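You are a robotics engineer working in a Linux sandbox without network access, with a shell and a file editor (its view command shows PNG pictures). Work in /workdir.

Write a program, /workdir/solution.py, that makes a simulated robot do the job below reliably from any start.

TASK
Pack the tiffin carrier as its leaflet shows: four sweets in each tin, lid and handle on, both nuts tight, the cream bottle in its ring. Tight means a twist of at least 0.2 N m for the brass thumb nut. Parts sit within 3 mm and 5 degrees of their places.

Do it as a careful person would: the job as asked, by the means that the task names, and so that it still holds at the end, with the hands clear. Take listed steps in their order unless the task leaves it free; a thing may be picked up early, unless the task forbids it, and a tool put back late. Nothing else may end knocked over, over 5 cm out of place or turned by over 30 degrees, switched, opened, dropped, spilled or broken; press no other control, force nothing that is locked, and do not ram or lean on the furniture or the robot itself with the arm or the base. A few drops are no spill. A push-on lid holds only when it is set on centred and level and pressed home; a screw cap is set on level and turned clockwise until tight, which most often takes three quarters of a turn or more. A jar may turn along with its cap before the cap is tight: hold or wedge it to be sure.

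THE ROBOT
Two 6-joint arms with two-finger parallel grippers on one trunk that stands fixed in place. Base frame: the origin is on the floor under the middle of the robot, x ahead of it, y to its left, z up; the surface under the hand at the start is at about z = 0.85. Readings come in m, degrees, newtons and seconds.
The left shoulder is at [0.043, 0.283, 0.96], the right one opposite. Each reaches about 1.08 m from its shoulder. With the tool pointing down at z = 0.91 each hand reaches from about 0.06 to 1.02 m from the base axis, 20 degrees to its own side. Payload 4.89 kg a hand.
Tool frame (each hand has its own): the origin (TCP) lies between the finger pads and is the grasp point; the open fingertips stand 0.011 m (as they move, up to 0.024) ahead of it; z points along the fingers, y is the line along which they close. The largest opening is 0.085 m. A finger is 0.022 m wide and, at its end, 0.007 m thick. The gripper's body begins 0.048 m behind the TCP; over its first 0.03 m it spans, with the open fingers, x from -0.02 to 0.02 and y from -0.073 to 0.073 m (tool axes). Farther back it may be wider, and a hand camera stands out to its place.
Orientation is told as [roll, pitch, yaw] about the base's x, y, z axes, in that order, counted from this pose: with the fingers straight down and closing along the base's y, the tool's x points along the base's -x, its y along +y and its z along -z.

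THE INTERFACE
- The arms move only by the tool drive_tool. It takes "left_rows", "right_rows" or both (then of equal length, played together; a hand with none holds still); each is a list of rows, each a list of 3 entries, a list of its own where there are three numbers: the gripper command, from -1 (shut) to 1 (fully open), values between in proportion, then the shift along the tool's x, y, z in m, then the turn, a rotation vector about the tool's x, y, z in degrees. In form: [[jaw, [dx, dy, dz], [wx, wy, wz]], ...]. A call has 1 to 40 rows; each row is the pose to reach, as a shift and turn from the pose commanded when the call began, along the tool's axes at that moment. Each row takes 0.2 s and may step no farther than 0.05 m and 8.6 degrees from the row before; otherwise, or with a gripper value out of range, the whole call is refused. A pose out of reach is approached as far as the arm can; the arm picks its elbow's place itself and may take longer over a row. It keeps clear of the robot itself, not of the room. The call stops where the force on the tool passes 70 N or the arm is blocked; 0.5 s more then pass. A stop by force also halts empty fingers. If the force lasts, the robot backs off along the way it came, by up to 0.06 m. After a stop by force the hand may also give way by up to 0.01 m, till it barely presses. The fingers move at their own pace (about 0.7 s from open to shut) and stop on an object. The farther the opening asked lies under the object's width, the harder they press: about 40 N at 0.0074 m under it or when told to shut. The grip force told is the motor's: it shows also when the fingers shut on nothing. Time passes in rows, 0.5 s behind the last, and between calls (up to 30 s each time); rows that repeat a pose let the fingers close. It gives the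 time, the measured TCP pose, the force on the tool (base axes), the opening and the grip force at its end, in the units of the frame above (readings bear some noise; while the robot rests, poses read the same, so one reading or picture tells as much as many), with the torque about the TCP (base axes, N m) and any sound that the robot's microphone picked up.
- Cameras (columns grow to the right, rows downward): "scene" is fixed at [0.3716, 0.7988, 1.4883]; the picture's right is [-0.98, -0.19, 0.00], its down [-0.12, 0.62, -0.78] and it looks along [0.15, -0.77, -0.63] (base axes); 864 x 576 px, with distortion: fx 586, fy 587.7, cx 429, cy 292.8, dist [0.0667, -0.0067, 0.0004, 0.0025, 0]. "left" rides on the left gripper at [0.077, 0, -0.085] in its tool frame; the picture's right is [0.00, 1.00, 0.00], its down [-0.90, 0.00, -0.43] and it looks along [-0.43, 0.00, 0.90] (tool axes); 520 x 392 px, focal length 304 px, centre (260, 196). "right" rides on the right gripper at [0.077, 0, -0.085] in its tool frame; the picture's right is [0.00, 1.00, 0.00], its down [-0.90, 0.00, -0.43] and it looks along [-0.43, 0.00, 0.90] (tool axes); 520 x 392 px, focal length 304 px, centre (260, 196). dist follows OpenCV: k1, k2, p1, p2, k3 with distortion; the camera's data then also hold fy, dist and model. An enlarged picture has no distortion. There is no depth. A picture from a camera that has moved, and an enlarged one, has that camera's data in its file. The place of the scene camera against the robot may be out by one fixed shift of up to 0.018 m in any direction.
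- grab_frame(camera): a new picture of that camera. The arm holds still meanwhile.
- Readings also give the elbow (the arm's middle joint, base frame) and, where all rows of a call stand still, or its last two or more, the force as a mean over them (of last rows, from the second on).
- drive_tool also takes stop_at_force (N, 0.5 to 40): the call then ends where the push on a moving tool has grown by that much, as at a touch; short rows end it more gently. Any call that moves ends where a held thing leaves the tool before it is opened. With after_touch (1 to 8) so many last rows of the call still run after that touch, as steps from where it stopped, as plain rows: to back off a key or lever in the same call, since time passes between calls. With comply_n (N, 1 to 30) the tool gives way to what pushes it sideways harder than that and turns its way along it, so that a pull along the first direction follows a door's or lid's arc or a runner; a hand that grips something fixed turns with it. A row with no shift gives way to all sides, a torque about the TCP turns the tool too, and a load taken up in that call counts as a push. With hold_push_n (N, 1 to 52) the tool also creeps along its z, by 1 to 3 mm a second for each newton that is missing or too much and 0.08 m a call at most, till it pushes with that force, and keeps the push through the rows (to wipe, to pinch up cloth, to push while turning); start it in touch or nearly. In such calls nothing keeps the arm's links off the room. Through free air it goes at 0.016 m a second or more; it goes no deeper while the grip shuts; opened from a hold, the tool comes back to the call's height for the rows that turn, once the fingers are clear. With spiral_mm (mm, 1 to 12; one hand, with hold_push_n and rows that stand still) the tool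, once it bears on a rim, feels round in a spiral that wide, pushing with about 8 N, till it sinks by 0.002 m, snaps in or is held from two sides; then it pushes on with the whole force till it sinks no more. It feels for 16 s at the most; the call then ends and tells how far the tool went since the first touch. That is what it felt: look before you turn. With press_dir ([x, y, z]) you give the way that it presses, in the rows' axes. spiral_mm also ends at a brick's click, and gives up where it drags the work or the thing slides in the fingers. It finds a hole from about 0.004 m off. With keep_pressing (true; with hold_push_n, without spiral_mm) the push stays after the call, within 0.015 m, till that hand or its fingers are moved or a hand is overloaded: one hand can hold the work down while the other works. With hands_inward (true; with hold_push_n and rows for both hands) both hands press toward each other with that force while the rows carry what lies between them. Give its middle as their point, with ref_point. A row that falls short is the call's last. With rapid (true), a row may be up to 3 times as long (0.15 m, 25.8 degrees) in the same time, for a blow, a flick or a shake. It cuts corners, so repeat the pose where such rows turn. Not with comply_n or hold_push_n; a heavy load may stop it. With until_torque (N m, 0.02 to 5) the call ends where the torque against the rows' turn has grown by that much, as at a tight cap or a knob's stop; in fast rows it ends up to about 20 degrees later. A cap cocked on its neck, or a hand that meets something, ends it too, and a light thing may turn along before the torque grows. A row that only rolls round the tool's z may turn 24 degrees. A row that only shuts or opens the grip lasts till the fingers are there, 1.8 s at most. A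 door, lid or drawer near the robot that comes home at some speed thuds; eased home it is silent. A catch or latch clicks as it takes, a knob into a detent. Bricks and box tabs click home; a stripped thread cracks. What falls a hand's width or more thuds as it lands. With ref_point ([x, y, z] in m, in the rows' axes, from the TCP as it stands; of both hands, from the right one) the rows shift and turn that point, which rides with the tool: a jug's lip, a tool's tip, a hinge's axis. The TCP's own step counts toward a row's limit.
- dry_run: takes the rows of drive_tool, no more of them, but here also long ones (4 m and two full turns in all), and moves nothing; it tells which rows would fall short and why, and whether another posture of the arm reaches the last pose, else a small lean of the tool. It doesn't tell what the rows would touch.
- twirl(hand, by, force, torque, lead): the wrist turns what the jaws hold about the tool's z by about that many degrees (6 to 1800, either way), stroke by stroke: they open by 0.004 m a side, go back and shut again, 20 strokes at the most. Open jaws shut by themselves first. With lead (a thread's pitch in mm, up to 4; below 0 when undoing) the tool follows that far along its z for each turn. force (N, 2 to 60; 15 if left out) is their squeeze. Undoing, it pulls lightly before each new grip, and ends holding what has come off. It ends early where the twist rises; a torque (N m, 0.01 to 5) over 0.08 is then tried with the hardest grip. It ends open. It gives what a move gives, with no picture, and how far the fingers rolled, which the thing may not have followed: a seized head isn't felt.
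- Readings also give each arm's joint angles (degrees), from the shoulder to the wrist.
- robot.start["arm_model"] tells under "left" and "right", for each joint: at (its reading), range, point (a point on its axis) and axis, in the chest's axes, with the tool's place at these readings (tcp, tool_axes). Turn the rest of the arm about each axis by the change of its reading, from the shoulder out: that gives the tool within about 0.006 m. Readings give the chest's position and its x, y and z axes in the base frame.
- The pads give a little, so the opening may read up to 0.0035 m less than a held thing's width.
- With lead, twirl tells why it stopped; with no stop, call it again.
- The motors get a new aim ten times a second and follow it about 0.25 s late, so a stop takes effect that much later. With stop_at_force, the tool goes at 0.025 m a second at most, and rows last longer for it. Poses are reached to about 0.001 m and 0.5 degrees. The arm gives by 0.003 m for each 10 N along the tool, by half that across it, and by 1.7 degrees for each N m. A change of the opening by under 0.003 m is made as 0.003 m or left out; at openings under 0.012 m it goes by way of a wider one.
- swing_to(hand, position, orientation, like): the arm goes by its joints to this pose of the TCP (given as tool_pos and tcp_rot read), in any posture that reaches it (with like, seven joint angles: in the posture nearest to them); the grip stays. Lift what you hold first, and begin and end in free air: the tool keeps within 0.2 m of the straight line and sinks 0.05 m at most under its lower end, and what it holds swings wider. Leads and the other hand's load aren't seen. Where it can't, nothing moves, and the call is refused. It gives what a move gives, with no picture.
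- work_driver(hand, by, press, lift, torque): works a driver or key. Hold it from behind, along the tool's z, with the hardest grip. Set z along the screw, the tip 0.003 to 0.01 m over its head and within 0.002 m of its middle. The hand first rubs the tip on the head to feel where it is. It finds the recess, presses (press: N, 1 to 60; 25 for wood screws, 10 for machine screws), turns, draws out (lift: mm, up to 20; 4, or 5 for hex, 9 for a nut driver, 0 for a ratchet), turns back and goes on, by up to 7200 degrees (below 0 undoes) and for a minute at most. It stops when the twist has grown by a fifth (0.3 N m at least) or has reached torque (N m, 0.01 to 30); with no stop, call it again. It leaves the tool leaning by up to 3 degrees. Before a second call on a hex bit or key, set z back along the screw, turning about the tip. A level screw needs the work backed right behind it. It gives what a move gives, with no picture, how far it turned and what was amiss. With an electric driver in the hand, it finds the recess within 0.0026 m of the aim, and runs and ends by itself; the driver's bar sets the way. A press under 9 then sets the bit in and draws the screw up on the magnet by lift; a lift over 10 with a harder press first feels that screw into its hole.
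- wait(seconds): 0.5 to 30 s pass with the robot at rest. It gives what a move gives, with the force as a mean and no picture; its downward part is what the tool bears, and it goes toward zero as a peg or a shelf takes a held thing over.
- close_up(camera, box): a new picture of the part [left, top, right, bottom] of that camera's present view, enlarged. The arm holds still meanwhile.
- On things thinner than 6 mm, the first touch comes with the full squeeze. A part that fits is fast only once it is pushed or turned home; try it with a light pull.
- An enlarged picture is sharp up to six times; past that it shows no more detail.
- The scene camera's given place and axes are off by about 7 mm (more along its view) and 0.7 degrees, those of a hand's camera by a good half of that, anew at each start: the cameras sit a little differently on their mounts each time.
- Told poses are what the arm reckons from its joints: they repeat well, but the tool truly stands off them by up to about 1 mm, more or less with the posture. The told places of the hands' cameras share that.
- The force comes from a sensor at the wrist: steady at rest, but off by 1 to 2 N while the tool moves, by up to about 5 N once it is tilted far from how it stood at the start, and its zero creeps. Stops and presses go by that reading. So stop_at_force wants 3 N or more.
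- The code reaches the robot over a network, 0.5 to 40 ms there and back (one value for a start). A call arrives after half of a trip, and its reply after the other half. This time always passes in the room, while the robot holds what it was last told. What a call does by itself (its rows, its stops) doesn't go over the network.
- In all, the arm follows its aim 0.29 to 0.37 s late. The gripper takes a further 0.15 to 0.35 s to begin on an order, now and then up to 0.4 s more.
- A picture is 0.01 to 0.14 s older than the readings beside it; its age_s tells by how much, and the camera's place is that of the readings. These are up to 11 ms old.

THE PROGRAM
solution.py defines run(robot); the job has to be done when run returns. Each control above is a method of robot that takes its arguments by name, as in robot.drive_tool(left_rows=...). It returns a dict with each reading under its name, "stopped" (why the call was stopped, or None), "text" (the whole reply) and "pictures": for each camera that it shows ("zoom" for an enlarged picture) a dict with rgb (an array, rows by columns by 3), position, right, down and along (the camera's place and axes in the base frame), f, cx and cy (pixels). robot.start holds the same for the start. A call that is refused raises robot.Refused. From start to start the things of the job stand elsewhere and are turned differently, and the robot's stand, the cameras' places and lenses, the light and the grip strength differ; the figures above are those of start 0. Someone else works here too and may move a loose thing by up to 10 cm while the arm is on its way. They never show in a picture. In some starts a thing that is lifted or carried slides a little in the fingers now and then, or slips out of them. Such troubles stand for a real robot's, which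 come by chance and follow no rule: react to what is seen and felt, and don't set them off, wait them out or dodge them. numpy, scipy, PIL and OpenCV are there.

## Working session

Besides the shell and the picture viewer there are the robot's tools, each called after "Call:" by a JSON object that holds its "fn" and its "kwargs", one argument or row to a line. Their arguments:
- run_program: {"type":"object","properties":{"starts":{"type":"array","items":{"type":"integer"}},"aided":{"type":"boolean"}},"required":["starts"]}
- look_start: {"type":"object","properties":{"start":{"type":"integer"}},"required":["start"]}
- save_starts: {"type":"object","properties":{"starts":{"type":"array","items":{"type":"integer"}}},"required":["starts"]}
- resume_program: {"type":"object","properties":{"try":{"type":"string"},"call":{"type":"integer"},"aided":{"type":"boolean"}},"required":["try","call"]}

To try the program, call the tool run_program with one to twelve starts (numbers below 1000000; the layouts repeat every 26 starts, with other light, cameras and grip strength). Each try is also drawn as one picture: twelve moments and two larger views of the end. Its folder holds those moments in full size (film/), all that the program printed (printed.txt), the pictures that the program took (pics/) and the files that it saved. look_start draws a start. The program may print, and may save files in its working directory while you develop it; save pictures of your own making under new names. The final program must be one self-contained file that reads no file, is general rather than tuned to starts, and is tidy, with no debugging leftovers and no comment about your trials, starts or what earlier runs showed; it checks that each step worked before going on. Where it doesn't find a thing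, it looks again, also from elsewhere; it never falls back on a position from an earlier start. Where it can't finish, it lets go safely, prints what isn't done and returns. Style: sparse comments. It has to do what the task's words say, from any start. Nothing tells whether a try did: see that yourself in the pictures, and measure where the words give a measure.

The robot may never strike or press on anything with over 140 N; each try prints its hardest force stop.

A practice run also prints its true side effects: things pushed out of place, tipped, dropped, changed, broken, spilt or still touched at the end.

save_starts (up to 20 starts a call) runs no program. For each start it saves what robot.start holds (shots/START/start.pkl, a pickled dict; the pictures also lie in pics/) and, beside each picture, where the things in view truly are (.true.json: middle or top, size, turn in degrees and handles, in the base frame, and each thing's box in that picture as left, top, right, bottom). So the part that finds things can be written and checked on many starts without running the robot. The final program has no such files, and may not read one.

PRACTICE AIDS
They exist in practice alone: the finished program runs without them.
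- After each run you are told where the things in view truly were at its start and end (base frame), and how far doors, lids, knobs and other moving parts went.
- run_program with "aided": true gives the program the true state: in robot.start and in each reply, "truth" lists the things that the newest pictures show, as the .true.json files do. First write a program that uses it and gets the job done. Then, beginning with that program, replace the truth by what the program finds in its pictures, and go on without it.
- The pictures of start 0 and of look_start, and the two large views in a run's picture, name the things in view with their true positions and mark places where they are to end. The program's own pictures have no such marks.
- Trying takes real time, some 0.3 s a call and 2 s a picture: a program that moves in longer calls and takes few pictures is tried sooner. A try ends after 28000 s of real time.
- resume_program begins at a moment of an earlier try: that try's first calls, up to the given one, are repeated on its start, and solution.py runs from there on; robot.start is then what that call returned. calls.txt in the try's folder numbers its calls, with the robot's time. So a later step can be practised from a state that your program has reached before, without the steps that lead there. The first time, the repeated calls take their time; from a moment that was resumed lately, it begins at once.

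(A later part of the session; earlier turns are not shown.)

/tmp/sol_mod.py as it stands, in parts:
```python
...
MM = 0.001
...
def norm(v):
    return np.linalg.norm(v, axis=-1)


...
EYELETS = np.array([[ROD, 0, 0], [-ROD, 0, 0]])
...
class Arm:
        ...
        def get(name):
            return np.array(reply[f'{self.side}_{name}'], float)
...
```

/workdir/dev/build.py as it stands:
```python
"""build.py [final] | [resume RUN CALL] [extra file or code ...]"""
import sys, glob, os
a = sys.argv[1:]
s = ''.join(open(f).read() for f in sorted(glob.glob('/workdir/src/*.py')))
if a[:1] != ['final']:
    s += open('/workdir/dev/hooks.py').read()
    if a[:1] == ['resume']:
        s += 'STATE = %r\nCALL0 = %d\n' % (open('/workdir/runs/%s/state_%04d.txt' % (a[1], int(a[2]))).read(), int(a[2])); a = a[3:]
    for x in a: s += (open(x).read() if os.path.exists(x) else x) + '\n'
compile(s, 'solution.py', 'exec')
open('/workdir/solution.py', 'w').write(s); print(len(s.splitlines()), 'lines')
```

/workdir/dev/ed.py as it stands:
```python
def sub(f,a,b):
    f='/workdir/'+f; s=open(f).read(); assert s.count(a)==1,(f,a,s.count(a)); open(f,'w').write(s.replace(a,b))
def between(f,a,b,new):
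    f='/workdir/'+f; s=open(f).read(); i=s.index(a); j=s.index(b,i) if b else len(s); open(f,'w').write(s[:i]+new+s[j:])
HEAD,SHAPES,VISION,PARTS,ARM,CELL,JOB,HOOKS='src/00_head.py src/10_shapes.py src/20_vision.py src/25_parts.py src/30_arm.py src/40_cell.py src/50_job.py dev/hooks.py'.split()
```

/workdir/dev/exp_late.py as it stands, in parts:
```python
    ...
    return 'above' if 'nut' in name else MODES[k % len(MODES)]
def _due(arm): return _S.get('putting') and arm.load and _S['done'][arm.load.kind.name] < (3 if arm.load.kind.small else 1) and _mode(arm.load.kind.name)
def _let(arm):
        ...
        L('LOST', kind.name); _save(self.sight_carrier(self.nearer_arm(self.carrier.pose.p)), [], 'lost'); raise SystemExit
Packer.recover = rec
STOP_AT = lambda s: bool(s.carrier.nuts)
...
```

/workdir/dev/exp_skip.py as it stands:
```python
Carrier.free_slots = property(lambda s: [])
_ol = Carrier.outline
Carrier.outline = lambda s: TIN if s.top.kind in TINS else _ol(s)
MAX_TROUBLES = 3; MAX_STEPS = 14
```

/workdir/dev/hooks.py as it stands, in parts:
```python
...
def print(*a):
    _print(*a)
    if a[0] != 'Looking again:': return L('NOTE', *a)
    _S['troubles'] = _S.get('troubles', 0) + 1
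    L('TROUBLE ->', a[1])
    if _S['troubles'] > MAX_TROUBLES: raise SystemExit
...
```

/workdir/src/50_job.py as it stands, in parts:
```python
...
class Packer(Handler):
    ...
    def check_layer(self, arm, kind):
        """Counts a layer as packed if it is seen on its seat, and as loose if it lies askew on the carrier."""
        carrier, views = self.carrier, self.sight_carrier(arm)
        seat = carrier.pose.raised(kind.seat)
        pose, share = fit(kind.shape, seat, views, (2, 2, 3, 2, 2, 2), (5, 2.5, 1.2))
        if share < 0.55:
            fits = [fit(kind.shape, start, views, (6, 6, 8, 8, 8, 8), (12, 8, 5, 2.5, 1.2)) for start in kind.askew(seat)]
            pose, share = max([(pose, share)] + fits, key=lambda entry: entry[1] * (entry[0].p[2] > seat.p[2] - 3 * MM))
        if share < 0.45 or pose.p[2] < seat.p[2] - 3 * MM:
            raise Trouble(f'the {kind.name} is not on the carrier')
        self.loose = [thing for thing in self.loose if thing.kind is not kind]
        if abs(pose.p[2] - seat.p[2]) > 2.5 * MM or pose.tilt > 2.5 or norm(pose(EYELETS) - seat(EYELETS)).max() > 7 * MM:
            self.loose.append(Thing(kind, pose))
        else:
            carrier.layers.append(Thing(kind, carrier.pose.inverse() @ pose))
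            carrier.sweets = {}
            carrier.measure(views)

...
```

```bash
cd /workdir/dev; python3 - <<'E'
from ed import *
sub(JOB,"norm(pose(EYELETS) - seat(EYELETS)).max() > 7 * MM","norm(pose(EYELETS) - seat(EYELETS)).max() > 5 * MM")
E
sed -i 's/(3 if arm.load.kind.small else 1)/1/; s/^Packer.recover = rec$//' exp_late.py; cd ..; python3 dev/build.py dev/exp_skip.py dev/exp_late.py 'MAX_TROUBLES=4' "MODES=['above','above','entry']"
```

```text
2182 lines
```

Call:
{"fn": "run_program", "kwargs": {
  "starts": [292,294,302]
}}

```text
start 292: the program ran to its end; ended at 468 s after 458 calls; force stops 0; side effects: none; picture: runs/051_start292/film.png
truly, at the start (base frame, m): tiffin frame middle [0.639, -0.025, 0.945], turned -90.0 degrees; green tiffin tin middle [0.734, 0.325, 0.882], turned -8.0 degrees; coconut pudding middle [0.642, -0.371, 0.868], turned -21.0 degrees; coconut pudding middle [0.619, -0.295, 0.868], turned 80.0 degrees; coconut pudding middle [0.544, -0.218, 0.868], turned -159.0 degrees; coconut pudding middle [0.428, -0.154, 0.865], turned 149.0 degrees; yellow tiffin tin middle [0.668, 0.15, 0.882], turned 0.0 degrees; golden yolk sweet middle [0.619, -0.23, 0.871], turned -151.0 degrees; golden yolk sweet middle [0.819, -0.3, 0.863], turned -147.0 degrees; golden yolk sweet middle [0.678, -0.236, 0.871], turned 124.0 degrees; golden yolk sweet middle [0.662, -0.172, 0.871], turned -173.0 degrees; pink tiffin tin middle [0.505, -0.34, 0.882], turned -90.0 degrees; flower dumpling middle [0.745, -0.404, 0.871], turned 13.0 degrees; flower dumpling middle [0.742, -0.302, 0.871], turned 107.0 degrees; flower dumpling middle [0.742, -0.236, 0.871], turned 124.0 degrees; flower dumpling middle [0.78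, -0.126, 0.867], turned 117.0 degrees
truly, at the end (base frame, m): tiffin frame middle [0.638, -0.025, 0.945], turned -90.0 degrees; green tiffin tin middle [0.662, -0.024, 0.888], turned -90.0 degrees; coconut pudding middle [0.642, -0.371, 0.868], turned -21.0 degrees; coconut pudding middle [0.619, -0.295, 0.868], turned 80.0 degrees; coconut pudding middle [0.544, -0.218, 0.868], turned -159.0 degrees; coconut pudding middle [0.428, -0.154, 0.865], turned 149.0 degrees; yellow tiffin tin middle [0.663, -0.025, 0.932], turned 90.0 degrees; golden yolk sweet middle [0.619, -0.23, 0.871], turned -151.0 degrees; golden yolk sweet middle [0.819, -0.3, 0.863], turned -147.0 degrees; golden yolk sweet middle [0.678, -0.236, 0.871], turned 124.0 degrees; golden yolk sweet middle [0.662, -0.172, 0.871], turned -173.0 degrees; pink tiffin tin middle [0.661, -0.025, 0.976], turned 90.0 degrees; flower dumpling middle [0.745, -0.404, 0.871], turned 13.0 degrees; flower dumpling middle [0.742, -0.302, 0.871], turned 107.0 degrees; flower dumpling middle [0.742, -0.236, 0.871], turned 124.0 degrees; flower dumpling middle [0.78, -0.126, 0.867], turned 117.0 degrees
Looking again: the right arm did not arrive (stopped in row 5 (right hand): the held thing left the tool; the commanded pose is now the measured one)
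Looking again: dropped

start 294: the program ran to its end; ended at 585 s after 550 calls; force stops 0; side effects: none; picture: runs/051_start294/film.png
truly, at the start (base frame, m): tiffin frame middle [0.541, -0.02, 0.945], turned -90.0 degrees; green tiffin tin middle [0.577, 0.334, 0.882], turned 112.0 degrees; coconut pudding middle [0.511, -0.315, 0.868], turned 76.0 degrees; coconut pudding middle [0.531, -0.428, 0.865], turned 43.0 degrees; coconut pudding middle [0.33, -0.159, 0.865], turned 44.0 degrees; coconut pudding middle [0.439, -0.173, 0.868], turned 85.0 degrees; yellow tiffin tin middle [0.57, 0.155, 0.882], turned 0.0 degrees; golden yolk sweet middle [0.581, -0.363, 0.871], turned 90.0 degrees; golden yolk sweet middle [0.581, -0.297, 0.871], turned 107.0 degrees; golden yolk sweet middle [0.585, -0.151, 0.871], turned -122.0 degrees; golden yolk sweet middle [0.664, -0.098, 0.871], turned -51.0 degrees; pink tiffin tin middle [0.408, -0.335, 0.882], turned -90.0 degrees; flower dumpling middle [0.645, -0.363, 0.871], turned 90.0 degrees; flower dumpling middle [0.72, -0.316, 0.863], turned 106.0 degrees; flower dumpling middle [0.552, -0.228, 0.871], turned -164.0 degrees; flower dumpling middle [0.645, -0.165, 0.871], turned 141.0 degrees
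truly, at the end (base frame, m): tiffin frame middle [0.544, -0.019, 0.945], turned -89.0 degrees; green tiffin tin middle [0.568, -0.02, 0.888], turned 91.0 degrees; coconut pudding middle [0.511, -0.315, 0.868], turned 76.0 degrees; coconut pudding middle [0.531, -0.428, 0.865], turned 42.0 degrees; coconut pudding middle [0.33, -0.159, 0.864], turned 44.0 degrees; coconut pudding middle [0.439, -0.173, 0.868], turned 85.0 degrees; yellow tiffin tin middle [0.567, -0.019, 0.932], turned 91.0 degrees; golden yolk sweet middle [0.581, -0.363, 0.871], turned 90.0 degrees; golden yolk sweet middle [0.581, -0.297, 0.871], turned 107.0 degrees; golden yolk sweet middle [0.585, -0.151, 0.871], turned -122.0 degrees; golden yolk sweet middle [0.664, -0.098, 0.871], turned -51.0 degrees; pink tiffin tin middle [0.569, -0.019, 0.976], turned 91.0 degrees; flower dumpling middle [0.645, -0.363, 0.871], turned 90.0 degrees; flower dumpling middle [0.72, -0.316, 0.863], turned 106.0 degrees; flower dumpling middle [0.552, -0.228, 0.871], turned -164.0 degrees; flower dumpling middle [0.645, -0.165, 0.871], turned 141.0 degrees
Looking again: dropped

start 302: the program ran to its end; ended at 372 s after 417 calls; force stops 0; side effects: none; picture: runs/051_start302/film.png
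truly, at the start (base frame, m): tiffin frame middle [0.653, 0.023, 0.945], turned -92.0 degrees; green tiffin tin middle [0.659, 0.368, 0.882], turned 178.0 degrees; coconut pudding middle [0.601, -0.392, 0.865], turned 174.0 degrees; coconut pudding middle [0.558, -0.306, 0.868], turned 119.0 degrees; coconut pudding middle [0.502, -0.158, 0.868], turned -19.0 degrees; coconut pudding middle [0.519, 0.051, 0.868], turned 159.0 degrees; yellow tiffin tin middle [0.62, 0.205, 0.882], turned 0.0 degrees; golden yolk sweet middle [0.573, -0.237, 0.871], turned 101.0 degrees; golden yolk sweet middle [0.631, -0.247, 0.871], turned 107.0 degrees; golden yolk sweet middle [0.631, -0.181, 0.871], turned 124.0 degrees; golden yolk sweet middle [0.631, -0.115, 0.871], turned 141.0 degrees; pink tiffin tin middle [0.458, -0.285, 0.882], turned -90.0 degrees; flower dumpling middle [0.368, -0.152, 0.865], turned 97.0 degrees; flower dumpling middle [0.695, -0.247, 0.871], turned 107.0 degrees; flower dumpling middle [0.695, -0.181, 0.871], turned 124.0 degrees; flower dumpling middle [0.733, -0.122, 0.867], turned 40.0 degrees
truly, at the end (base frame, m): tiffin frame middle [0.653, 0.023, 0.945], turned -92.0 degrees; green tiffin tin middle [0.678, 0.021, 0.888], turned 88.0 degrees; coconut pudding middle [0.601, -0.392, 0.865], turned 174.0 degrees; coconut pudding middle [0.558, -0.306, 0.868], turned 119.0 degrees; coconut pudding middle [0.502, -0.158, 0.868], turned -19.0 degrees; coconut pudding middle [0.519, 0.051, 0.868], turned 159.0 degrees; yellow tiffin tin middle [0.678, 0.023, 0.932], turned -92.0 degrees; golden yolk sweet middle [0.573, -0.237, 0.871], turned 101.0 degrees; golden yolk sweet middle [0.631, -0.247, 0.871], turned 107.0 degrees; golden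 yolk sweet middle [0.631, -0.181, 0.871], turned 124.0 degrees; golden yolk sweet middle [0.631, -0.115, 0.871], turned 141.0 degrees; pink tiffin tin middle [0.678, 0.023, 0.976], turned -92.0 degrees; flower dumpling middle [0.368, -0.152, 0.865], turned 97.0 degrees; flower dumpling middle [0.695, -0.247, 0.871], turned 107.0 degrees; flower dumpling middle [0.695, -0.181, 0.871], turned 124.0 degrees; flower dumpling middle [0.733, -0.122, 0.867], turned 40.0 degrees
Looking again: dropped
```

```bash
cd /workdir; for s in 292 294 302; do echo "#### $s"; grep -a "DROP\|check_layer\|TROUBLE\|LOST\|Trace\|set_aside\|STEP\|check_nuts\|exit" runs/051_start$s/log.txt | grep -av "dropped\|find_small\|load_seen\|close_in" | awk '{ if ($0 ~ /check_layer/) { if ($1==last) next; last=$1 } print }' | cut -c1-130; done
```

```text
#### 292
[128 70] === STEP green tin
[150 127] DROP above green tin (664.6 -24.5 1026.0 t0.1 y90.1)
[160 138]  fit check_layer (663.1 -25.0 862.7 t0.3 y89.6) moved [-0.8  0.6 -1.2] 0.4 share 0.91
[160 138] === STEP yellow tin
[187 173] DROP entry yellow tin (664.2 -25.8 989.3 t0.3 y89.5)
[197 184]  fit check_layer (663.6 -26.3 906.7 t0.1 y89.9) moved [-0.3 -0.5 -1.3] 0.3 share 0.95
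[197 184] === STEP pink tin
[223 222] DROP above pink tin (659.4 -26.5 1026.2 t0.2 y-90.1)
[231 233]  fit check_layer (660.1 -25.4 952.4 t0.2 y89.8) moved [-0.8  0.2  0.3] 0.2 share 0.91
[231 233] === STEP lid
[255 265] DROP above lid (663.3 -25.3 1053.9 t0.2 y90.2)
[264 273]  fit check_layer (662.4 -25.2 993.5 t0.2 y90.2) moved [-0.2  0.3 -1. ] 0.3 share 0.66
[264 273] === STEP handle
[284 302] TROUBLE -> the right arm did not arrive (stopped in row 5 (right hand): the held thing left the tool; the commanded pose
[301 325] === STEP handle
[327 370] DROP entry handle (661.5 -26.4 1024.2 t0.2 y90.0)
[335 380]  fit check_layer (661.2 -26.1 1004.5 t0.6 y89.8) moved [-0.2 -0.   0.3] 0.7 share 0.81
[335 380] === STEP thumb nut
[359 412] DROP above thumb nut (662.6 49.2 1093.1 t0.1 y-0.0)
[458 468]  guess check_nuts thumb nut (661.0 49.5 1035.7 t0.2 y90.4) moved [1.3 0.4 5.3] score 0.52 
[458 468]  guess check_nuts thumb nut (660.4 -100.4 1026.5 t0.1 y90.4) moved [-0.3  0.6 -3.9] score -0.00 
[458 468] === STEP thumb nut
[458 468] exit
#### 294
[133 69] === STEP green tin
[153 127] DROP above green tin (564.2 -19.0 1027.0 t0.2 y90.2)
[161 137]  fit check_layer (564.7 -18.1 863.7 t0.5 y89.9) moved [ 0.3  1.2 -0.3] 0.5 share 0.91
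[161 137] === STEP yellow tin
[184 167] DROP entry yellow tin (565.8 -19.0 988.9 t0.0 y-90.3)
[192 179]  fit check_layer (569.5 -19.3 909.2 t4.4 y89.9) moved [ 3.8 -0.4  1.2] 4.4 share 0.90
[192 179] === STEP yellow tin
[218 225] set_aside (579.6 199.9 857.7 t0.2 y14.9) cpu 0.2
[218 225] === STEP yellow tin
[257 283]  fit check_layer (567.3 -18.0 908.2 t0.2 y89.9) moved [-0.   0.5  0.2] 0.8 share 0.93
[257 283] === STEP pink tin
[285 320] DROP above pink tin (570.1 -17.9 1026.8 t0.3 y-90.7)
[293 331]  fit check_layer (570.4 -16.5 952.7 t1.3 y88.9) moved [0.5 2.3 0.8] 1.6 share 0.16
[293 331] === STEP pink tin
[316 367] set_aside (580.3 199.7 858.1 t0.2 y134.8) cpu 0.2
[316 367] === STEP pink tin
[350 419]  fit check_layer (567.9 -18.6 951.8 t0.2 y90.5) moved [-0.  -0.5 -0.2] 0.2 share 0.91
[350 419] === STEP lid
[376 445] DROP above lid (568.1 -18.0 1055.0 t0.2 y90.9)
[384 454]  fit check_layer (567.2 -18.7 994.2 t0.5 y89.9) moved [-0.3 -0.4 -0.5] 1.1 share 0.70
[384 454] === STEP handle
[413 488] DROP entry handle (568.8 -19.0 1024.8 t0.2 y91.1)
[421 498]  fit check_layer (568.7 -17.7 1003.9 t0.6 y90.8) moved [ 0.1  1.1 -0.3] 0.7 share 0.85
[421 498] === STEP thumb nut
[449 529] DROP above thumb nut (566.2 56.0 1092.3 t0.2 y0.5)
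[550 585]  guess check_nuts thumb nut (567.8 56.6 1035.1 t0.1 y91.0) moved [0.7 0.2 4.7] score 0.54 
[550 585]  guess check_nuts thumb nut (569.5 -93.8 1029.0 t0.2 y91.0) moved [-0.2 -0.2 -1.4] score -0.00 
[550 585] === STEP thumb nut
[550 585] exit
#### 302
[127 65] === STEP green tin
[151 125] DROP entry green tin (677.8 21.8 988.6 t0.3 y-92.1)
[159 136]  fit check_layer (679.1 21.7 863.6 t0.4 y87.9) moved [ 1.3  0.1 -0.4] 0.4 share 0.94
[159 136] === STEP yellow tin
[179 160] DROP above yellow tin (678.9 22.2 1025.7 t0.2 y-92.0)
[187 170]  fit check_layer (676.8 22.2 907.5 t0.2 y87.7) moved [-1.1  0.1 -0.5] 0.4 share 0.93
[187 170] === STEP pink tin
[215 204] DROP above pink tin (677.2 22.2 1026.3 t0.2 y87.7)
[225 214]  fit check_layer (678.2 22.3 952.4 t0.0 y87.4) moved [ 0.6 -0.1  0.4] 0.4 share 0.87
[225 214] === STEP lid
[251 244] DROP above lid (677.8 22.1 1055.3 t0.2 y87.7)
[259 253]  fit check_layer (677.5 22.3 994.2 t0.3 y88.4) moved [-0.2  0.4 -0.4] 0.7 share 0.68
[259 253] === STEP handle
[285 280] DROP above handle (677.6 21.8 1060.4 t0.6 y87.7)
[293 290]  fit check_layer (677.9 22.0 1003.8 t0.2 y87.5) moved [ 0.4  0.2 -0.4] 0.3 share 0.76
[293 290] === STEP thumb nut
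[317 320] DROP above thumb nut (673.2 -52.6 1092.6 t0.2 y-2.3)
[417 372]  guess check_nuts thumb nut (680.7 97.0 1030.4 t0.0 y87.4) moved [0. 0. 0.] score 0.00 
[417 372]  guess check_nuts thumb nut (674.3 -53.1 1034.8 t0.5 y87.4) moved [ 0.4 -0.2  4.4] score 0.43 
[417 372] === STEP thumb nut
[417 372] exit
```

```bash
cd /workdir; python3 dev/build.py final; rm -rf dev/src_052; cp -r src dev/src_052; cp solution.py dev/final_052.py; md5sum solution.py; awk 'length>132' solution.py | wc -l; diff dev/final_048.py solution.py
```

```text
1975 lines
5e9681cdb5c8944172c51709f53a0366  solution.py
0
231a232
> EYELETS = np.array([[ROD, 0, 0], [-ROD, 0, 0]])
698a700,706
>     def askew(self, seat):
>         """Poses in which it may lie if it has missed a rod: tipped, or swung about the other rod."""
>         for tilt, yaw in itertools.product((12, 24), range(0, 360, 45)):
>             yield seat.raised(tilt / 3 * MM).turned_about(seat(self.middle), heading(yaw) * tilt)
>         for eyelet, swing in itertools.product(seat(EYELETS), (8, -8, 18, -18, 28, -28)):
>             yield seat.raised(4 * MM).turned_about(eyelet, UP * swing)
> 
1402c1410
<                 frame = find(FRAME, range(45, 136, 5), free)
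---
>                 frame = find(FRAME, range(45, 136, 5), free) or carrier.pose
1426a1435,1436
>         stack = [self.carrier.pose(layer.body) for layer in self.carrier.layers[1:]]
>         scene = Map([view.without(stack) for view in scene.views])
1432,1433c1442,1443
<             views = [view for view in tiles if view.sees(spot + lattice(2 * MM)[::2] * 7).all()]
<             views.sort(key=lambda view: norm(view.camera.p - spot))
---
>             views = [view.without(stack) for view in tiles if view.sees(spot + lattice(2 * MM)[::2] * 7).all()]
>             views = sorted((view for view in views if view.sees(spot)), key=lambda view: norm(view.camera.p - spot))
1531c1541
<             if expected and not kind.soft:
---
>             if expected and not kind.soft and not self.carrier.carries(thing):
1693c1703
<         if not self.sure(kind):
---
>         if all(map(self.carrier.carries, self.sure(kind))):
1741c1751
<         carrier, kind, tool = self.carrier, arm.load.kind, self.guide(arm, seat)
---
>         kind, tool = arm.load.kind, self.guide(arm, seat)
1742a1753,1765
>         try:
>             self.thread_on(arm, tool, rise)
>             self.slide_down(arm, tool, seat)
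>         except Trouble:
>             if not arm.empty():
>                 raise
>             arm.load = None  # it has slipped, and may have run down the rods by itself
>         else:
>             self.let_go(arm)
>         self.check_layer(arm, kind)
> 
>     def thread_on(self, arm, tool, rise):
>         carrier = self.carrier
1750c1773
<                 break
---
>                 return
1752,1753c1775,1778
<         else:
<             raise Trouble(f'the {kind.name} does not go on the rods')
---
>         raise Trouble(f'the {arm.load.kind.name} does not go on the rods')
> 
>     @staticmethod
>     def slide_down(arm, tool, seat):
1756c1781
<                 raise Trouble(f'nothing bears the {kind.name}')
---
>                 raise Trouble(f'nothing bears the {arm.load.kind.name}')
1761c1786
<                 break
---
>                 return
1764,1766c1789
<             raise Trouble(f'the {kind.name} sticks on the rods')
<         self.let_go(arm)
<         self.check_layer(arm, kind)
---
>             raise Trouble(f'the {arm.load.kind.name} sticks on the rods')
1769c1792
<         """Counts a layer as packed if it is seen on its seat, and else as loose."""
---
>         """Counts a layer as packed if it is seen on its seat, and as loose if it lies askew on the carrier."""
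1773c1796,1799
<         if share < 0.45:
---
>         if share < 0.55:
>             fits = [fit(kind.shape, start, views, (6, 6, 8, 8, 8, 8), (12, 8, 5, 2.5, 1.2)) for start in kind.askew(seat)]
>             pose, share = max([(pose, share)] + fits, key=lambda entry: entry[1] * (entry[0].p[2] > seat.p[2] - 3 * MM))
>         if share < 0.45 or pose.p[2] < seat.p[2] - 3 * MM:
1775c1801,1802
<         if abs(pose.p[2] - seat.p[2]) > 2.5 * MM or pose.tilt > 2.5:
---
>         self.loose = [thing for thing in self.loose if thing.kind is not kind]
>         if abs(pose.p[2] - seat.p[2]) > 2.5 * MM or pose.tilt > 2.5 or norm(pose(EYELETS) - seat(EYELETS)).max() > 5 * MM:
```

Call:
{"fn": "run_program", "kwargs": {
  "starts": [291,293,295,297,299,301,303,305]
}}

```text
start 291: the program ran to its end; ended at 1663 s after 1125 calls; force stops 0; side effects: none; picture: runs/052_start291/film.png
truly, at the start (base frame, m): tiffin frame middle [0.591, -0.07, 0.945], turned -90.0 degrees; green tiffin tin middle [0.614, 0.291, 0.882], turned -80.0 degrees; coconut pudding middle [0.702, -0.42, 0.868], turned 78.0 degrees; coconut pudding middle [0.553, -0.354, 0.868], turned 77.0 degrees; coconut pudding middle [0.484, -0.278, 0.868], turned -165.0 degrees; coconut pudding middle [0.515, -0.216, 0.868], turned 37.0 degrees; yellow tiffin tin middle [0.62, 0.105, 0.882], turned 0.0 degrees; golden yolk sweet middle [0.631, -0.413, 0.871], turned 90.0 degrees; golden yolk sweet middle [0.631, -0.347, 0.871], turned 107.0 degrees; golden yolk sweet middle [0.734, -0.133, 0.867], turned 65.0 degrees; golden yolk sweet middle [0.615, -0.194, 0.871], turned -76.0 degrees; pink tiffin tin middle [0.443, -0.454, 0.882], turned -87.0 degrees; flower dumpling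 middle [0.543, -0.466, 0.871], turned 162.0 degrees; flower dumpling middle [0.765, -0.356, 0.863], turned 105.0 degrees; flower dumpling middle [0.695, -0.281, 0.871], turned 124.0 degrees; flower dumpling middle [0.714, -0.216, 0.871], turned -4.0 degrees
truly, at the end (base frame, m): tiffin frame middle [0.589, -0.068, 0.945], turned -91.0 degrees; green tiffin tin middle [0.613, -0.068, 0.888], turned -91.0 degrees; yellow tiffin tin middle [0.613, -0.069, 0.932], turned 89.0 degrees; pink tiffin tin middle [0.613, -0.068, 0.976], turned 88.0 degrees; blue tiffin lid middle [0.613, -0.069, 1.004], turned -91.0 degrees; tiffin handle middle [0.613, -0.069, 1.033], turned -91.0 degrees; little cream bottle middle [0.521, -0.066, 0.901], turned 5.0 degrees; brass thumb nut middle [0.611, -0.143, 1.03], turned 147.0 degrees; brass thumb nut middle [0.615, 0.007, 1.03], turned -76.0 degrees; cookie can lid middle [0.67, 0.6, 0.952], turned 90.0 degrees; empty cookie can middle [0.67, 0.49, 0.9], turned 90.0 degrees; full cookie can middle [0.67, 0.6, 0.9], turned 90.0 degrees; cookie can lid middle [0.665, 0.385, 0.852], turned 90.0 degrees; wafer rolls bag middle [0.719, -0.539, 0.863]
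Looking again: the left arm did not arrive (stopped in row 4 (left hand): the held thing left the tool; the commanded pose is now the measured one)
The carrier is packed.

start 293: the program ran to its end; ended at 1672 s after 1086 calls; force stops 0; side effects: pinto chor2 broken; picture: runs/052_start293/film.png
truly, at the start (base frame, m): tiffin frame middle [0.591, -0.02, 0.945], turned -90.0 degrees; green tiffin tin middle [0.666, 0.34, 0.882], turned -56.0 degrees; coconut pudding middle [0.566, -0.402, 0.868], turned -128.0 degrees; coconut pudding middle [0.567, -0.297, 0.868], turned 107.0 degrees; coconut pudding middle [0.494, -0.2, 0.868], turned -1.0 degrees; coconut pudding middle [0.577, -0.171, 0.868], turned -171.0 degrees; yellow tiffin tin middle [0.62, 0.155, 0.882], turned 0.0 degrees; golden yolk sweet middle [0.631, -0.363, 0.871], turned 90.0 degrees; golden yolk sweet middle [0.631, -0.297, 0.871], turned 107.0 degrees; golden yolk sweet middle [0.633, -0.184, 0.871], turned 98.0 degrees; golden yolk sweet middle [0.732, -0.095, 0.867], turned -22.0 degrees; pink tiffin tin middle [0.424, -0.384, 0.882], turned 148.0 degrees; flower dumpling middle [0.695, -0.363, 0.871], turned 90.0 degrees; flower dumpling middle [0.715, -0.292, 0.871], turned 172.0 degrees; flower dumpling middle [0.695, -0.231, 0.871], turned 124.0 degrees; flower dumpling middle [0.695, -0.165, 0.871], turned 141.0 degrees
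truly, at the end (base frame, m): tiffin frame middle [0.595, -0.022, 0.945], turned -96.0 degrees; green tiffin tin middle [0.619, -0.025, 0.888], turned -96.0 degrees; yellow tiffin tin middle [0.618, -0.024, 0.932], turned -96.0 degrees; pink tiffin tin middle [0.619, -0.025, 0.976], turned -96.0 degrees; blue tiffin lid middle [0.619, -0.024, 1.004], turned -96.0 degrees; tiffin handle middle [0.619, -0.025, 1.033], turned 84.0 degrees; little cream bottle middle [0.526, -0.016, 0.901], turned -138.0 degrees; brass thumb nut middle [0.611, -0.099, 1.03], turned -25.0 degrees; brass thumb nut middle [0.626, 0.05, 1.03], turned 70.0 degrees; cookie can lid middle [0.67, 0.65, 0.952], turned 90.0 degrees; empty cookie can middle [0.67, 0.54, 0.9], turned 90.0 degrees; cookie can lid middle [0.665, 0.435, 0.852], turned 90.0 degrees; cashew cookie middle [0.67, 0.65, 0.893], turned 90.0 degrees; full cookie can middle [0.67, 0.65, 0.9], turned 90.0 degrees; cashew cookie middle [0.67, 0.65, 0.884], turned 90.0 degrees; cashew cookie middle [0.67, 0.65, 0.875], turned 90.0 degrees
The carrier is packed.

start 295: the program ran to its end; ended at 1851 s after 1218 calls; force stops 0; side effects: none; picture: runs/052_start295/film.png
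truly, at the start (base frame, m): tiffin frame middle [0.691, -0.12, 0.945], turned -90.0 degrees; green tiffin tin middle [0.809, 0.239, 0.882], turned -20.0 degrees; coconut pudding middle [0.514, -0.368, 0.868], turned 162.0 degrees; coconut pudding middle [0.817, -0.475, 0.868], turned 96.0 degrees; coconut pudding middle [0.569, -0.069, 0.868], turned 72.0 degrees; coconut pudding middle [0.642, -0.248, 0.868], turned 161.0 degrees; yellow tiffin tin middle [0.72, 0.055, 0.882], turned 0.0 degrees; golden yolk sweet middle [0.461, -0.255, 0.865], turned -67.0 degrees; golden yolk sweet middle [0.731, -0.397, 0.871], turned 107.0 degrees; golden yolk sweet middle [0.704, -0.239, 0.871], turned -171.0 degrees; golden yolk sweet middle [0.779, -0.252, 0.871], turned 154.0 degrees; pink tiffin tin middle [0.527, -0.503, 0.882], turned 112.0 degrees; flower dumpling middle [0.761, -0.463, 0.871], turned -122.0 degrees; flower dumpling middle [0.866, -0.418, 0.863], turned 14.0 degrees; flower dumpling middle [0.833, -0.326, 0.867], turned -95.0 degrees; flower dumpling middle [0.844, -0.276, 0.863], turned 0.0 degrees
truly, at the end (base frame, m): tiffin frame middle [0.69, -0.117, 0.945], turned -91.0 degrees; green tiffin tin middle [0.714, -0.117, 0.888], turned -91.0 degrees; yellow tiffin tin middle [0.713, -0.117, 0.932], turned 89.0 degrees; pink tiffin tin middle [0.714, -0.119, 0.976], turned -91.0 degrees; blue tiffin lid middle [0.713, -0.117, 1.004], turned 89.0 degrees; tiffin handle middle [0.714, -0.118, 1.033], turned -91.0 degrees; little cream bottle middle [0.622, -0.116, 0.901], turned 24.0 degrees; brass thumb nut middle [0.712, -0.193, 1.03], turned 102.0 degrees; brass thumb nut middle [0.715, -0.043, 1.029], turned -20.0 degrees; cookie can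 lid middle [0.77, 0.55, 0.952], turned 90.0 degrees
Looking again: the right arm did not arrive (stopped in row 13 (right hand): the held thing left the tool; the commanded pose is now the measured one)
The carrier is packed.

start 297: the program ran to its end; ended at 1677 s after 1079 calls; force stops 0; side effects: none; picture: runs/052_start297/film.png
truly, at the start (base frame, m): tiffin frame middle [0.691, 0.03, 0.945], turned -90.0 degrees; green tiffin tin middle [0.798, 0.421, 0.882], turned -117.0 degrees; coconut pudding middle [0.681, -0.382, 0.864], turned 25.0 degrees; coconut pudding middle [0.655, -0.296, 0.868], turned -159.0 degrees; coconut pudding middle [0.667, -0.181, 0.868], turned 124.0 degrees; coconut pudding middle [0.525, 0.107, 0.868], turned 112.0 degrees; yellow tiffin tin middle [0.72, 0.205, 0.882], turned 0.0 degrees; golden yolk sweet middle [0.739, -0.331, 0.871], turned -14.0 degrees; golden yolk sweet middle [0.726, -0.268, 0.871], turned 70.0 degrees; golden yolk sweet middle [0.731, -0.181, 0.871], turned 124.0 degrees; golden yolk sweet middle [0.753, -0.122, 0.871], turned -106.0 degrees; pink tiffin tin middle [0.536, -0.359, 0.882], turned -79.0 degrees; flower dumpling middle [0.6, -0.145, 0.871], turned 108.0 degrees; flower dumpling middle [0.795, -0.247, 0.871], turned 107.0 degrees; flower dumpling middle [0.832, -0.152, 0.867], turned -79.0 degrees; flower dumpling middle [0.814, -0.057, 0.871], turned 179.0 degrees
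truly, at the end (base frame, m): tiffin frame middle [0.69, 0.03, 0.945], turned -89.0 degrees; green tiffin tin middle [0.714, 0.031, 0.888], turned 91.0 degrees; coconut pudding middle [0.689, 0.055, 0.882], turned 92.0 degrees; yellow tiffin tin middle [0.714, 0.031, 0.932], turned 91.0 degrees; pink tiffin tin middle [0.714, 0.03, 0.976], turned 90.0 degrees; blue tiffin lid middle [0.714, 0.03, 1.004], turned -89.0 degrees; little cream bottle middle [0.622, 0.03, 0.901], turned 27.0 degrees; brass thumb nut middle [0.713, 0.106, 1.03], turned -32.0 degrees; brass thumb nut middle [0.715, -0.044, 1.03], turned -153.0 degrees
The carrier is packed.

start 299: the program ran to its end; ended at 1893 s after 1248 calls; force stops 0; side effects: none; picture: runs/052_start299/film.png
truly, at the start (base frame, m): tiffin frame middle [0.541, 0.08, 0.945], turned -90.0 degrees; green tiffin tin middle [0.58, 0.41, 0.882], turned 0.0 degrees; coconut pudding middle [0.542, -0.332, 0.864], turned -171.0 degrees; coconut pudding middle [0.517, -0.197, 0.868], turned 107.0 degrees; coconut pudding middle [0.517, -0.131, 0.868], turned 124.0 degrees; coconut pudding middle [0.328, 0.01, 0.864], turned -166.0 degrees; yellow tiffin tin middle [0.57, 0.255, 0.882], turned 0.0 degrees; golden yolk sweet middle [0.651, -0.285, 0.871], turned 99.0 degrees; golden yolk sweet middle [0.581, -0.197, 0.871], turned 107.0 degrees; golden yolk sweet middle [0.581, -0.131, 0.871], turned 124.0 degrees; golden yolk sweet middle [0.581, -0.065, 0.871], turned 141.0 degrees; pink tiffin tin middle [0.398, -0.306, 0.882], turned -73.0 degrees; flower dumpling middle [0.522, -0.27, 0.871], turned 59.0 degrees; flower dumpling middle [0.709, -0.22, 0.863], turned -129.0 degrees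; flower dumpling middle [0.638, -0.106, 0.871], turned 19.0 degrees; flower dumpling middle [0.684, -0.024, 0.867], turned -86.0 degrees
truly, at the end (base frame, m): tiffin frame middle [0.542, 0.077, 0.945], turned -90.0 degrees; green tiffin tin middle [0.567, 0.078, 0.888], turned -90.0 degrees; yellow tiffin tin middle [0.566, 0.077, 0.932], turned -90.0 degrees; pink tiffin tin middle [0.567, 0.077, 0.976], turned 90.0 degrees; blue tiffin lid middle [0.567, 0.077, 1.004], turned -90.0 degrees; tiffin handle middle [0.567, 0.076, 1.033], turned 90.0 degrees; little cream bottle middle [0.475, 0.077, 0.901], turned -63.0 degrees; brass thumb nut middle [0.566, 0.152, 1.03], turned 56.0 degrees; cookie can lid middle [0.615, 0.535, 0.852], turned 90.0 degrees; empty cookie can middle [0.62, 0.64, 0.9], turned 90.0 degrees; wafer rolls bag middle [0.669, -0.389, 0.863]; cookie can lid middle [0.62, 0.75, 0.952], turned 90.0 degrees; cashew cookie middle [0.62, 0.75, 0.893], turned 90.0 degrees; full cookie can middle [0.62, 0.75, 0.9], turned 90.0 degrees
Looking again: the golden yolk sweet is no longer there
The carrier is packed.

start 301: the program ran to its end; ended at 1818 s after 1250 calls; force stops 0; side effects: none; picture: runs/052_start301/film.png
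truly, at the start (base frame, m): tiffin frame middle [0.491, -0.07, 0.945], turned -90.0 degrees; green tiffin tin middle [0.53, 0.31, 0.882], turned -66.0 degrees; coconut pudding middle [0.28, -0.188, 0.865], turned 53.0 degrees; coconut pudding middle [0.508, -0.42, 0.868], turned 65.0 degrees; coconut pudding middle [0.462, -0.365, 0.868], turned 177.0 degrees; coconut pudding middle [0.413, -0.252, 0.868], turned -5.0 degrees; yellow tiffin tin middle [0.52, 0.105, 0.882], turned 0.0 degrees; golden yolk sweet middle [0.279, -0.245, 0.867], turned -163.0 degrees; golden yolk sweet middle [0.531, -0.347, 0.871], turned 107.0 degrees; golden yolk sweet middle [0.531, -0.223, 0.871], turned 1.0 degrees; golden yolk sweet middle [0.634, -0.135, 0.867], turned -40.0 degrees; pink tiffin tin middle [0.358, -0.385, 0.882], turned -90.0 degrees; flower dumpling middle [0.632, -0.42, 0.867], turned -18.0 degrees; flower dumpling middle [0.643, -0.34, 0.863], turned -5.0 degrees; flower dumpling middle [0.595, -0.281, 0.871], turned 124.0 degrees; flower dumpling middle [0.595, -0.215, 0.871], turned 141.0 degrees
truly, at the end (base frame, m): tiffin frame middle [0.491, -0.068, 0.945], turned -91.0 degrees; green tiffin tin middle [0.515, -0.069, 0.888], turned -90.0 degrees; yellow tiffin tin middle [0.515, -0.068, 0.932], turned -91.0 degrees; pink tiffin tin middle [0.516, -0.068, 0.976], turned 89.0 degrees; blue tiffin lid middle [0.515, -0.069, 1.004], turned 89.0 degrees; tiffin handle middle [0.515, -0.069, 1.033], turned -91.0 degrees; little cream bottle middle [0.423, -0.067, 0.901], turned -173.0 degrees; brass thumb nut middle [0.516, 0.007, 1.03], turned 99.0 degrees; brass thumb nut middle [0.514, -0.143, 1.03], turned 62.0 degrees; cookie can lid middle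 [0.57, 0.6, 0.952], turned 90.0 degrees; empty cookie can middle [0.57, 0.49, 0.9], turned 90.0 degrees; cashew cookie middle [0.57, 0.6, 0.893], turned 90.0 degrees; full cookie can middle [0.57, 0.6, 0.9], turned 90.0 degrees; cashew cookie middle [0.57, 0.6, 0.884], turned 90.0 degrees; cashew cookie middle [0.57, 0.6, 0.875], turned 90.0 degrees; cookie can lid middle [0.565, 0.385, 0.852], turned 90.0 degrees
The carrier is packed.

start 303: the program ran to its end; ended at 1907 s after 1426 calls; force stops 0; side effects: none; picture: runs/052_start303/film.png
truly, at the start (base frame, m): tiffin frame middle [0.541, -0.12, 0.945], turned -90.0 degrees; green tiffin tin middle [0.609, 0.272, 0.882], turned -165.0 degrees; coconut pudding middle [0.503, -0.48, 0.868], turned 165.0 degrees; coconut pudding middle [0.444, -0.294, 0.868], turned 96.0 degrees; coconut pudding middle [0.377, -0.261, 0.868], turned -84.0 degrees; coconut pudding middle [0.507, -0.262, 0.868], turned 74.0 degrees; yellow tiffin tin middle [0.57, 0.055, 0.882], turned 0.0 degrees; golden yolk sweet middle [0.581, -0.463, 0.871], turned 90.0 degrees; golden yolk sweet middle [0.581, -0.397, 0.871], turned 107.0 degrees; golden yolk sweet middle [0.58, -0.316, 0.871], turned -141.0 degrees; golden yolk sweet middle [0.578, -0.25, 0.871], turned -85.0 degrees; pink tiffin tin middle [0.408, -0.435, 0.882], turned -90.0 degrees; flower dumpling middle [0.645, -0.463, 0.871], turned 90.0 degrees; flower dumpling middle [0.719, -0.411, 0.863], turned 113.0 degrees; flower dumpling middle [0.667, -0.352, 0.871], turned 72.0 degrees; flower dumpling middle [0.663, -0.212, 0.871], turned 178.0 degrees
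truly, at the end (base frame, m): tiffin frame middle [0.541, -0.118, 0.945], turned -91.0 degrees; green tiffin tin middle [0.565, -0.119, 0.888], turned 89.0 degrees; yellow tiffin tin middle [0.565, -0.118, 0.932], turned 89.0 degrees; pink tiffin tin middle [0.565, -0.118, 0.976], turned 89.0 degrees; blue tiffin lid middle [0.565, -0.119, 1.004], turned 89.0 degrees; tiffin handle middle [0.564, -0.119, 1.033], turned -91.0 degrees; little cream bottle middle [0.473, -0.117, 0.901], turned -100.0 degrees; brass thumb nut middle [0.566, -0.044, 1.03], turned -147.0 degrees; brass thumb nut middle [0.564, -0.194, 1.03], turned 162.0 degrees; cookie can lid middle [0.62, 0.55, 0.952], turned 90.0 degrees; empty cookie can middle [0.62, 0.44, 0.9], turned 90.0 degrees; cashew cookie middle [0.62, 0.55, 0.893], turned 90.0 degrees; full cookie can middle [0.62, 0.55, 0.9], turned 90.0 degrees; cashew cookie middle [0.62, 0.55, 0.884], turned 90.0 degrees; cashew cookie middle [0.62, 0.55, 0.875], turned 90.0 degrees; cashew cookie middle [0.62, 0.55, 0.866], turned 90.0 degrees
Looking again: the right arm did not arrive (stopped in row 4 (right hand): the held thing left the tool; the commanded pose is now the measured one)
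Looking again: the right arm did not arrive (stopped in row 5 (right hand): the held thing left the tool; the commanded pose is now the measured one)
Looking again: the right arm did not arrive (stopped in row 5 (right hand): the held thing left the tool; the commanded pose is now the measured one)
The carrier is packed.

start 305: the program ran to its end; ended at 1685 s after 1083 calls; force stops 0; side effects: none; picture: runs/052_start305/film.png
truly, at the start (base frame, m): tiffin frame middle [0.591, 0.03, 0.945], turned -90.0 degrees; green tiffin tin middle [0.658, 0.423, 0.882], turned -125.0 degrees; coconut pudding middle [0.432, -0.122, 0.868], turned 64.0 degrees; coconut pudding middle [0.367, -0.064, 0.865], turned 91.0 degrees; coconut pudding middle [0.714, -0.349, 0.868], turned -97.0 degrees; coconut pudding middle [0.498, -0.12, 0.868], turned 172.0 degrees; yellow tiffin tin middle [0.62, 0.205, 0.882], turned 0.0 degrees; golden yolk sweet middle [0.573, -0.26, 0.871], turned -44.0 degrees; golden yolk sweet middle [0.631, -0.247, 0.871], turned 107.0 degrees; golden yolk sweet middle [0.631, -0.181, 0.871], turned 124.0 degrees; golden yolk sweet middle [0.644, -0.108, 0.871], turned -163.0 degrees; pink tiffin tin middle [0.468, -0.362, 0.882], turned -89.0 degrees; flower dumpling middle [0.58, -0.326, 0.871], turned -146.0 degrees; flower dumpling middle [0.748, -0.257, 0.863], turned 152.0 degrees; flower dumpling middle [0.737, -0.152, 0.863], turned -13.0 degrees; flower dumpling middle [0.714, -0.04, 0.871], turned 153.0 degrees
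truly, at the end (base frame, m): tiffin frame middle [0.593, 0.032, 0.945], turned -92.0 degrees; green tiffin tin middle [0.618, 0.032, 0.888], turned 88.0 degrees; yellow tiffin tin middle [0.617, 0.032, 0.932], turned -92.0 degrees; pink tiffin tin middle [0.617, 0.031, 0.976], turned 88.0 degrees; blue tiffin lid middle [0.617, 0.03, 1.004], turned -92.0 degrees; little cream bottle middle [0.525, 0.035, 0.901], turned -112.0 degrees; brass thumb nut middle [0.614, -0.044, 1.03], turned -172.0 degrees; brass thumb nut middle [0.62, 0.106, 1.03], turned -37.0 degrees; empty cookie can middle [0.67, 0.59, 0.9], turned 90.0 degrees; cookie can lid middle [0.665, 0.485, 0.852], turned 90.0 degrees; cookie can lid middle [0.67, 0.7, 0.952], turned 90.0 degrees; wafer rolls bag middle [0.72, -0.439, 0.863]; cashew cookie middle [0.67, 0.7, 0.893], turned 90.0 degrees; full cookie can middle [0.67, 0.7, 0.9], turned 90.0 degrees; cashew cookie middle [0.67, 0.7, 0.884], turned 90.0 degrees; cashew cookie middle [0.67, 0.7, 0.875], turned 90.0 degrees
The carrier is packed.
```

```bash
cd /workdir; ls runs/052_start293 runs/052_start293/film; cat runs/052_start293/printed.txt; python3 - <<'E'
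L=[l.split() for l in open('/workdir/runs/052_start293/calls.txt')]
s=''
c={'drive_tool':'d','close_up':'c','grab_frame':'g','wait':'w','twirl':'T','dry_run':'.'}
for i,l in enumerate(L):
    if i%100==0: s+='\n%4d %7s '%(i+1,l[1])
    s+=c.get(l[3],'?')
print(s)
E
grep -l "broken" runs/*/printed.txt 2>/dev/null | head
```

```text
runs/052_start293:
calls.txt
film
film.png
pics
printed.txt
solution.py

runs/052_start293/film:
00_0s.png
01_39s.png
02_122s.png
03_171s.png
04_266s.png
05_370s.png
06_570s.png
07_779s.png
08_967s.png
09_1165s.png
10_1441s.png
11_1672s.png
The carrier is packed.

   1     1.7 dgdgddcdcdcdc.dcdcdcd.dc.dc.dcdc..dc.dcdgcccccccccdgcccccccccdgcccccccccdgcccccccccddgcccccccccdgccc
 101    57.6 ccccccdgcccccccccdgcccccccccdcdcdcdcdcdcdcddddcdccddddddcdcdcddcdcdcdcddddwwwcdcdccdccdddd.dcdcdcdcd
 201   186.6 cdcddddddwwwddddddwwwcdcdccdccdddd.dcdcdcdcdcdcddddddddddwwwcdcdccdccdddd.dcdcdcdcdcdcddddwwwddddwww
 301   308.8 cdcdccdccdddd.dcdcddcdcdcdcdcdcdcdddcdccddddddcdcdcddcdcdcdcddddddddwwwcdcdccdccdddd.dcdcdcdcdcdcddd
 401   440.3 dwwwcdcdccdccdddd.dcdcdcdcdcdcddddwwwcdcdccdccdddd.dcdc.dc.dcdcdcdddwwwcdcdcdddddcdcdcdcddddwwwcdcdc
 501   563.1 cdccdddd.dcdc...ddcdcdc.dcdc.dc..dcdddcdccddddddcdcdcdcdcdcdcddddwwwcdcdccdccdddd.dcdcdcdcdcdcddddww
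 601   682.8 wddddwddwwwddwwwddwwwcdcdccdccdddd.dcdcdcdcdcdcdddwwwddddwwwddwwwddddddwwwdddddwwwdddddwwwcdcdccdccd
 701   804.0 ddd.dcdcdcdcdcdcddddwwwcdcdccdccdddd.dcdcddcdcdc.dcdc.dc..dcddddcdccddddddcdcdc.ddcdcdc.dcdc.dc..dcd
 801   925.0 dddcdccddddddcdcdcddcdc.dc.dcdc.dc..dcdddcdcdccdccddTTdddcdc.dc....ddcdcdc.dcdcdc............dcddcdc
 901  1143.3 dccdccdddTTdddcdcdcdcddddcdTdddddcdc.dcdcddddcddTdddddcdcdcdcdddddcdTdddddcdc.dcdcddddcdTdddddcdcdcd
1001  1535.1 cddddcddTdddddcdc.dcdcddddcddTdddddcdcdc.ddcdc.dc.dc.dc.dc..dcdddcdcdccdccddddddcdcdcd
```

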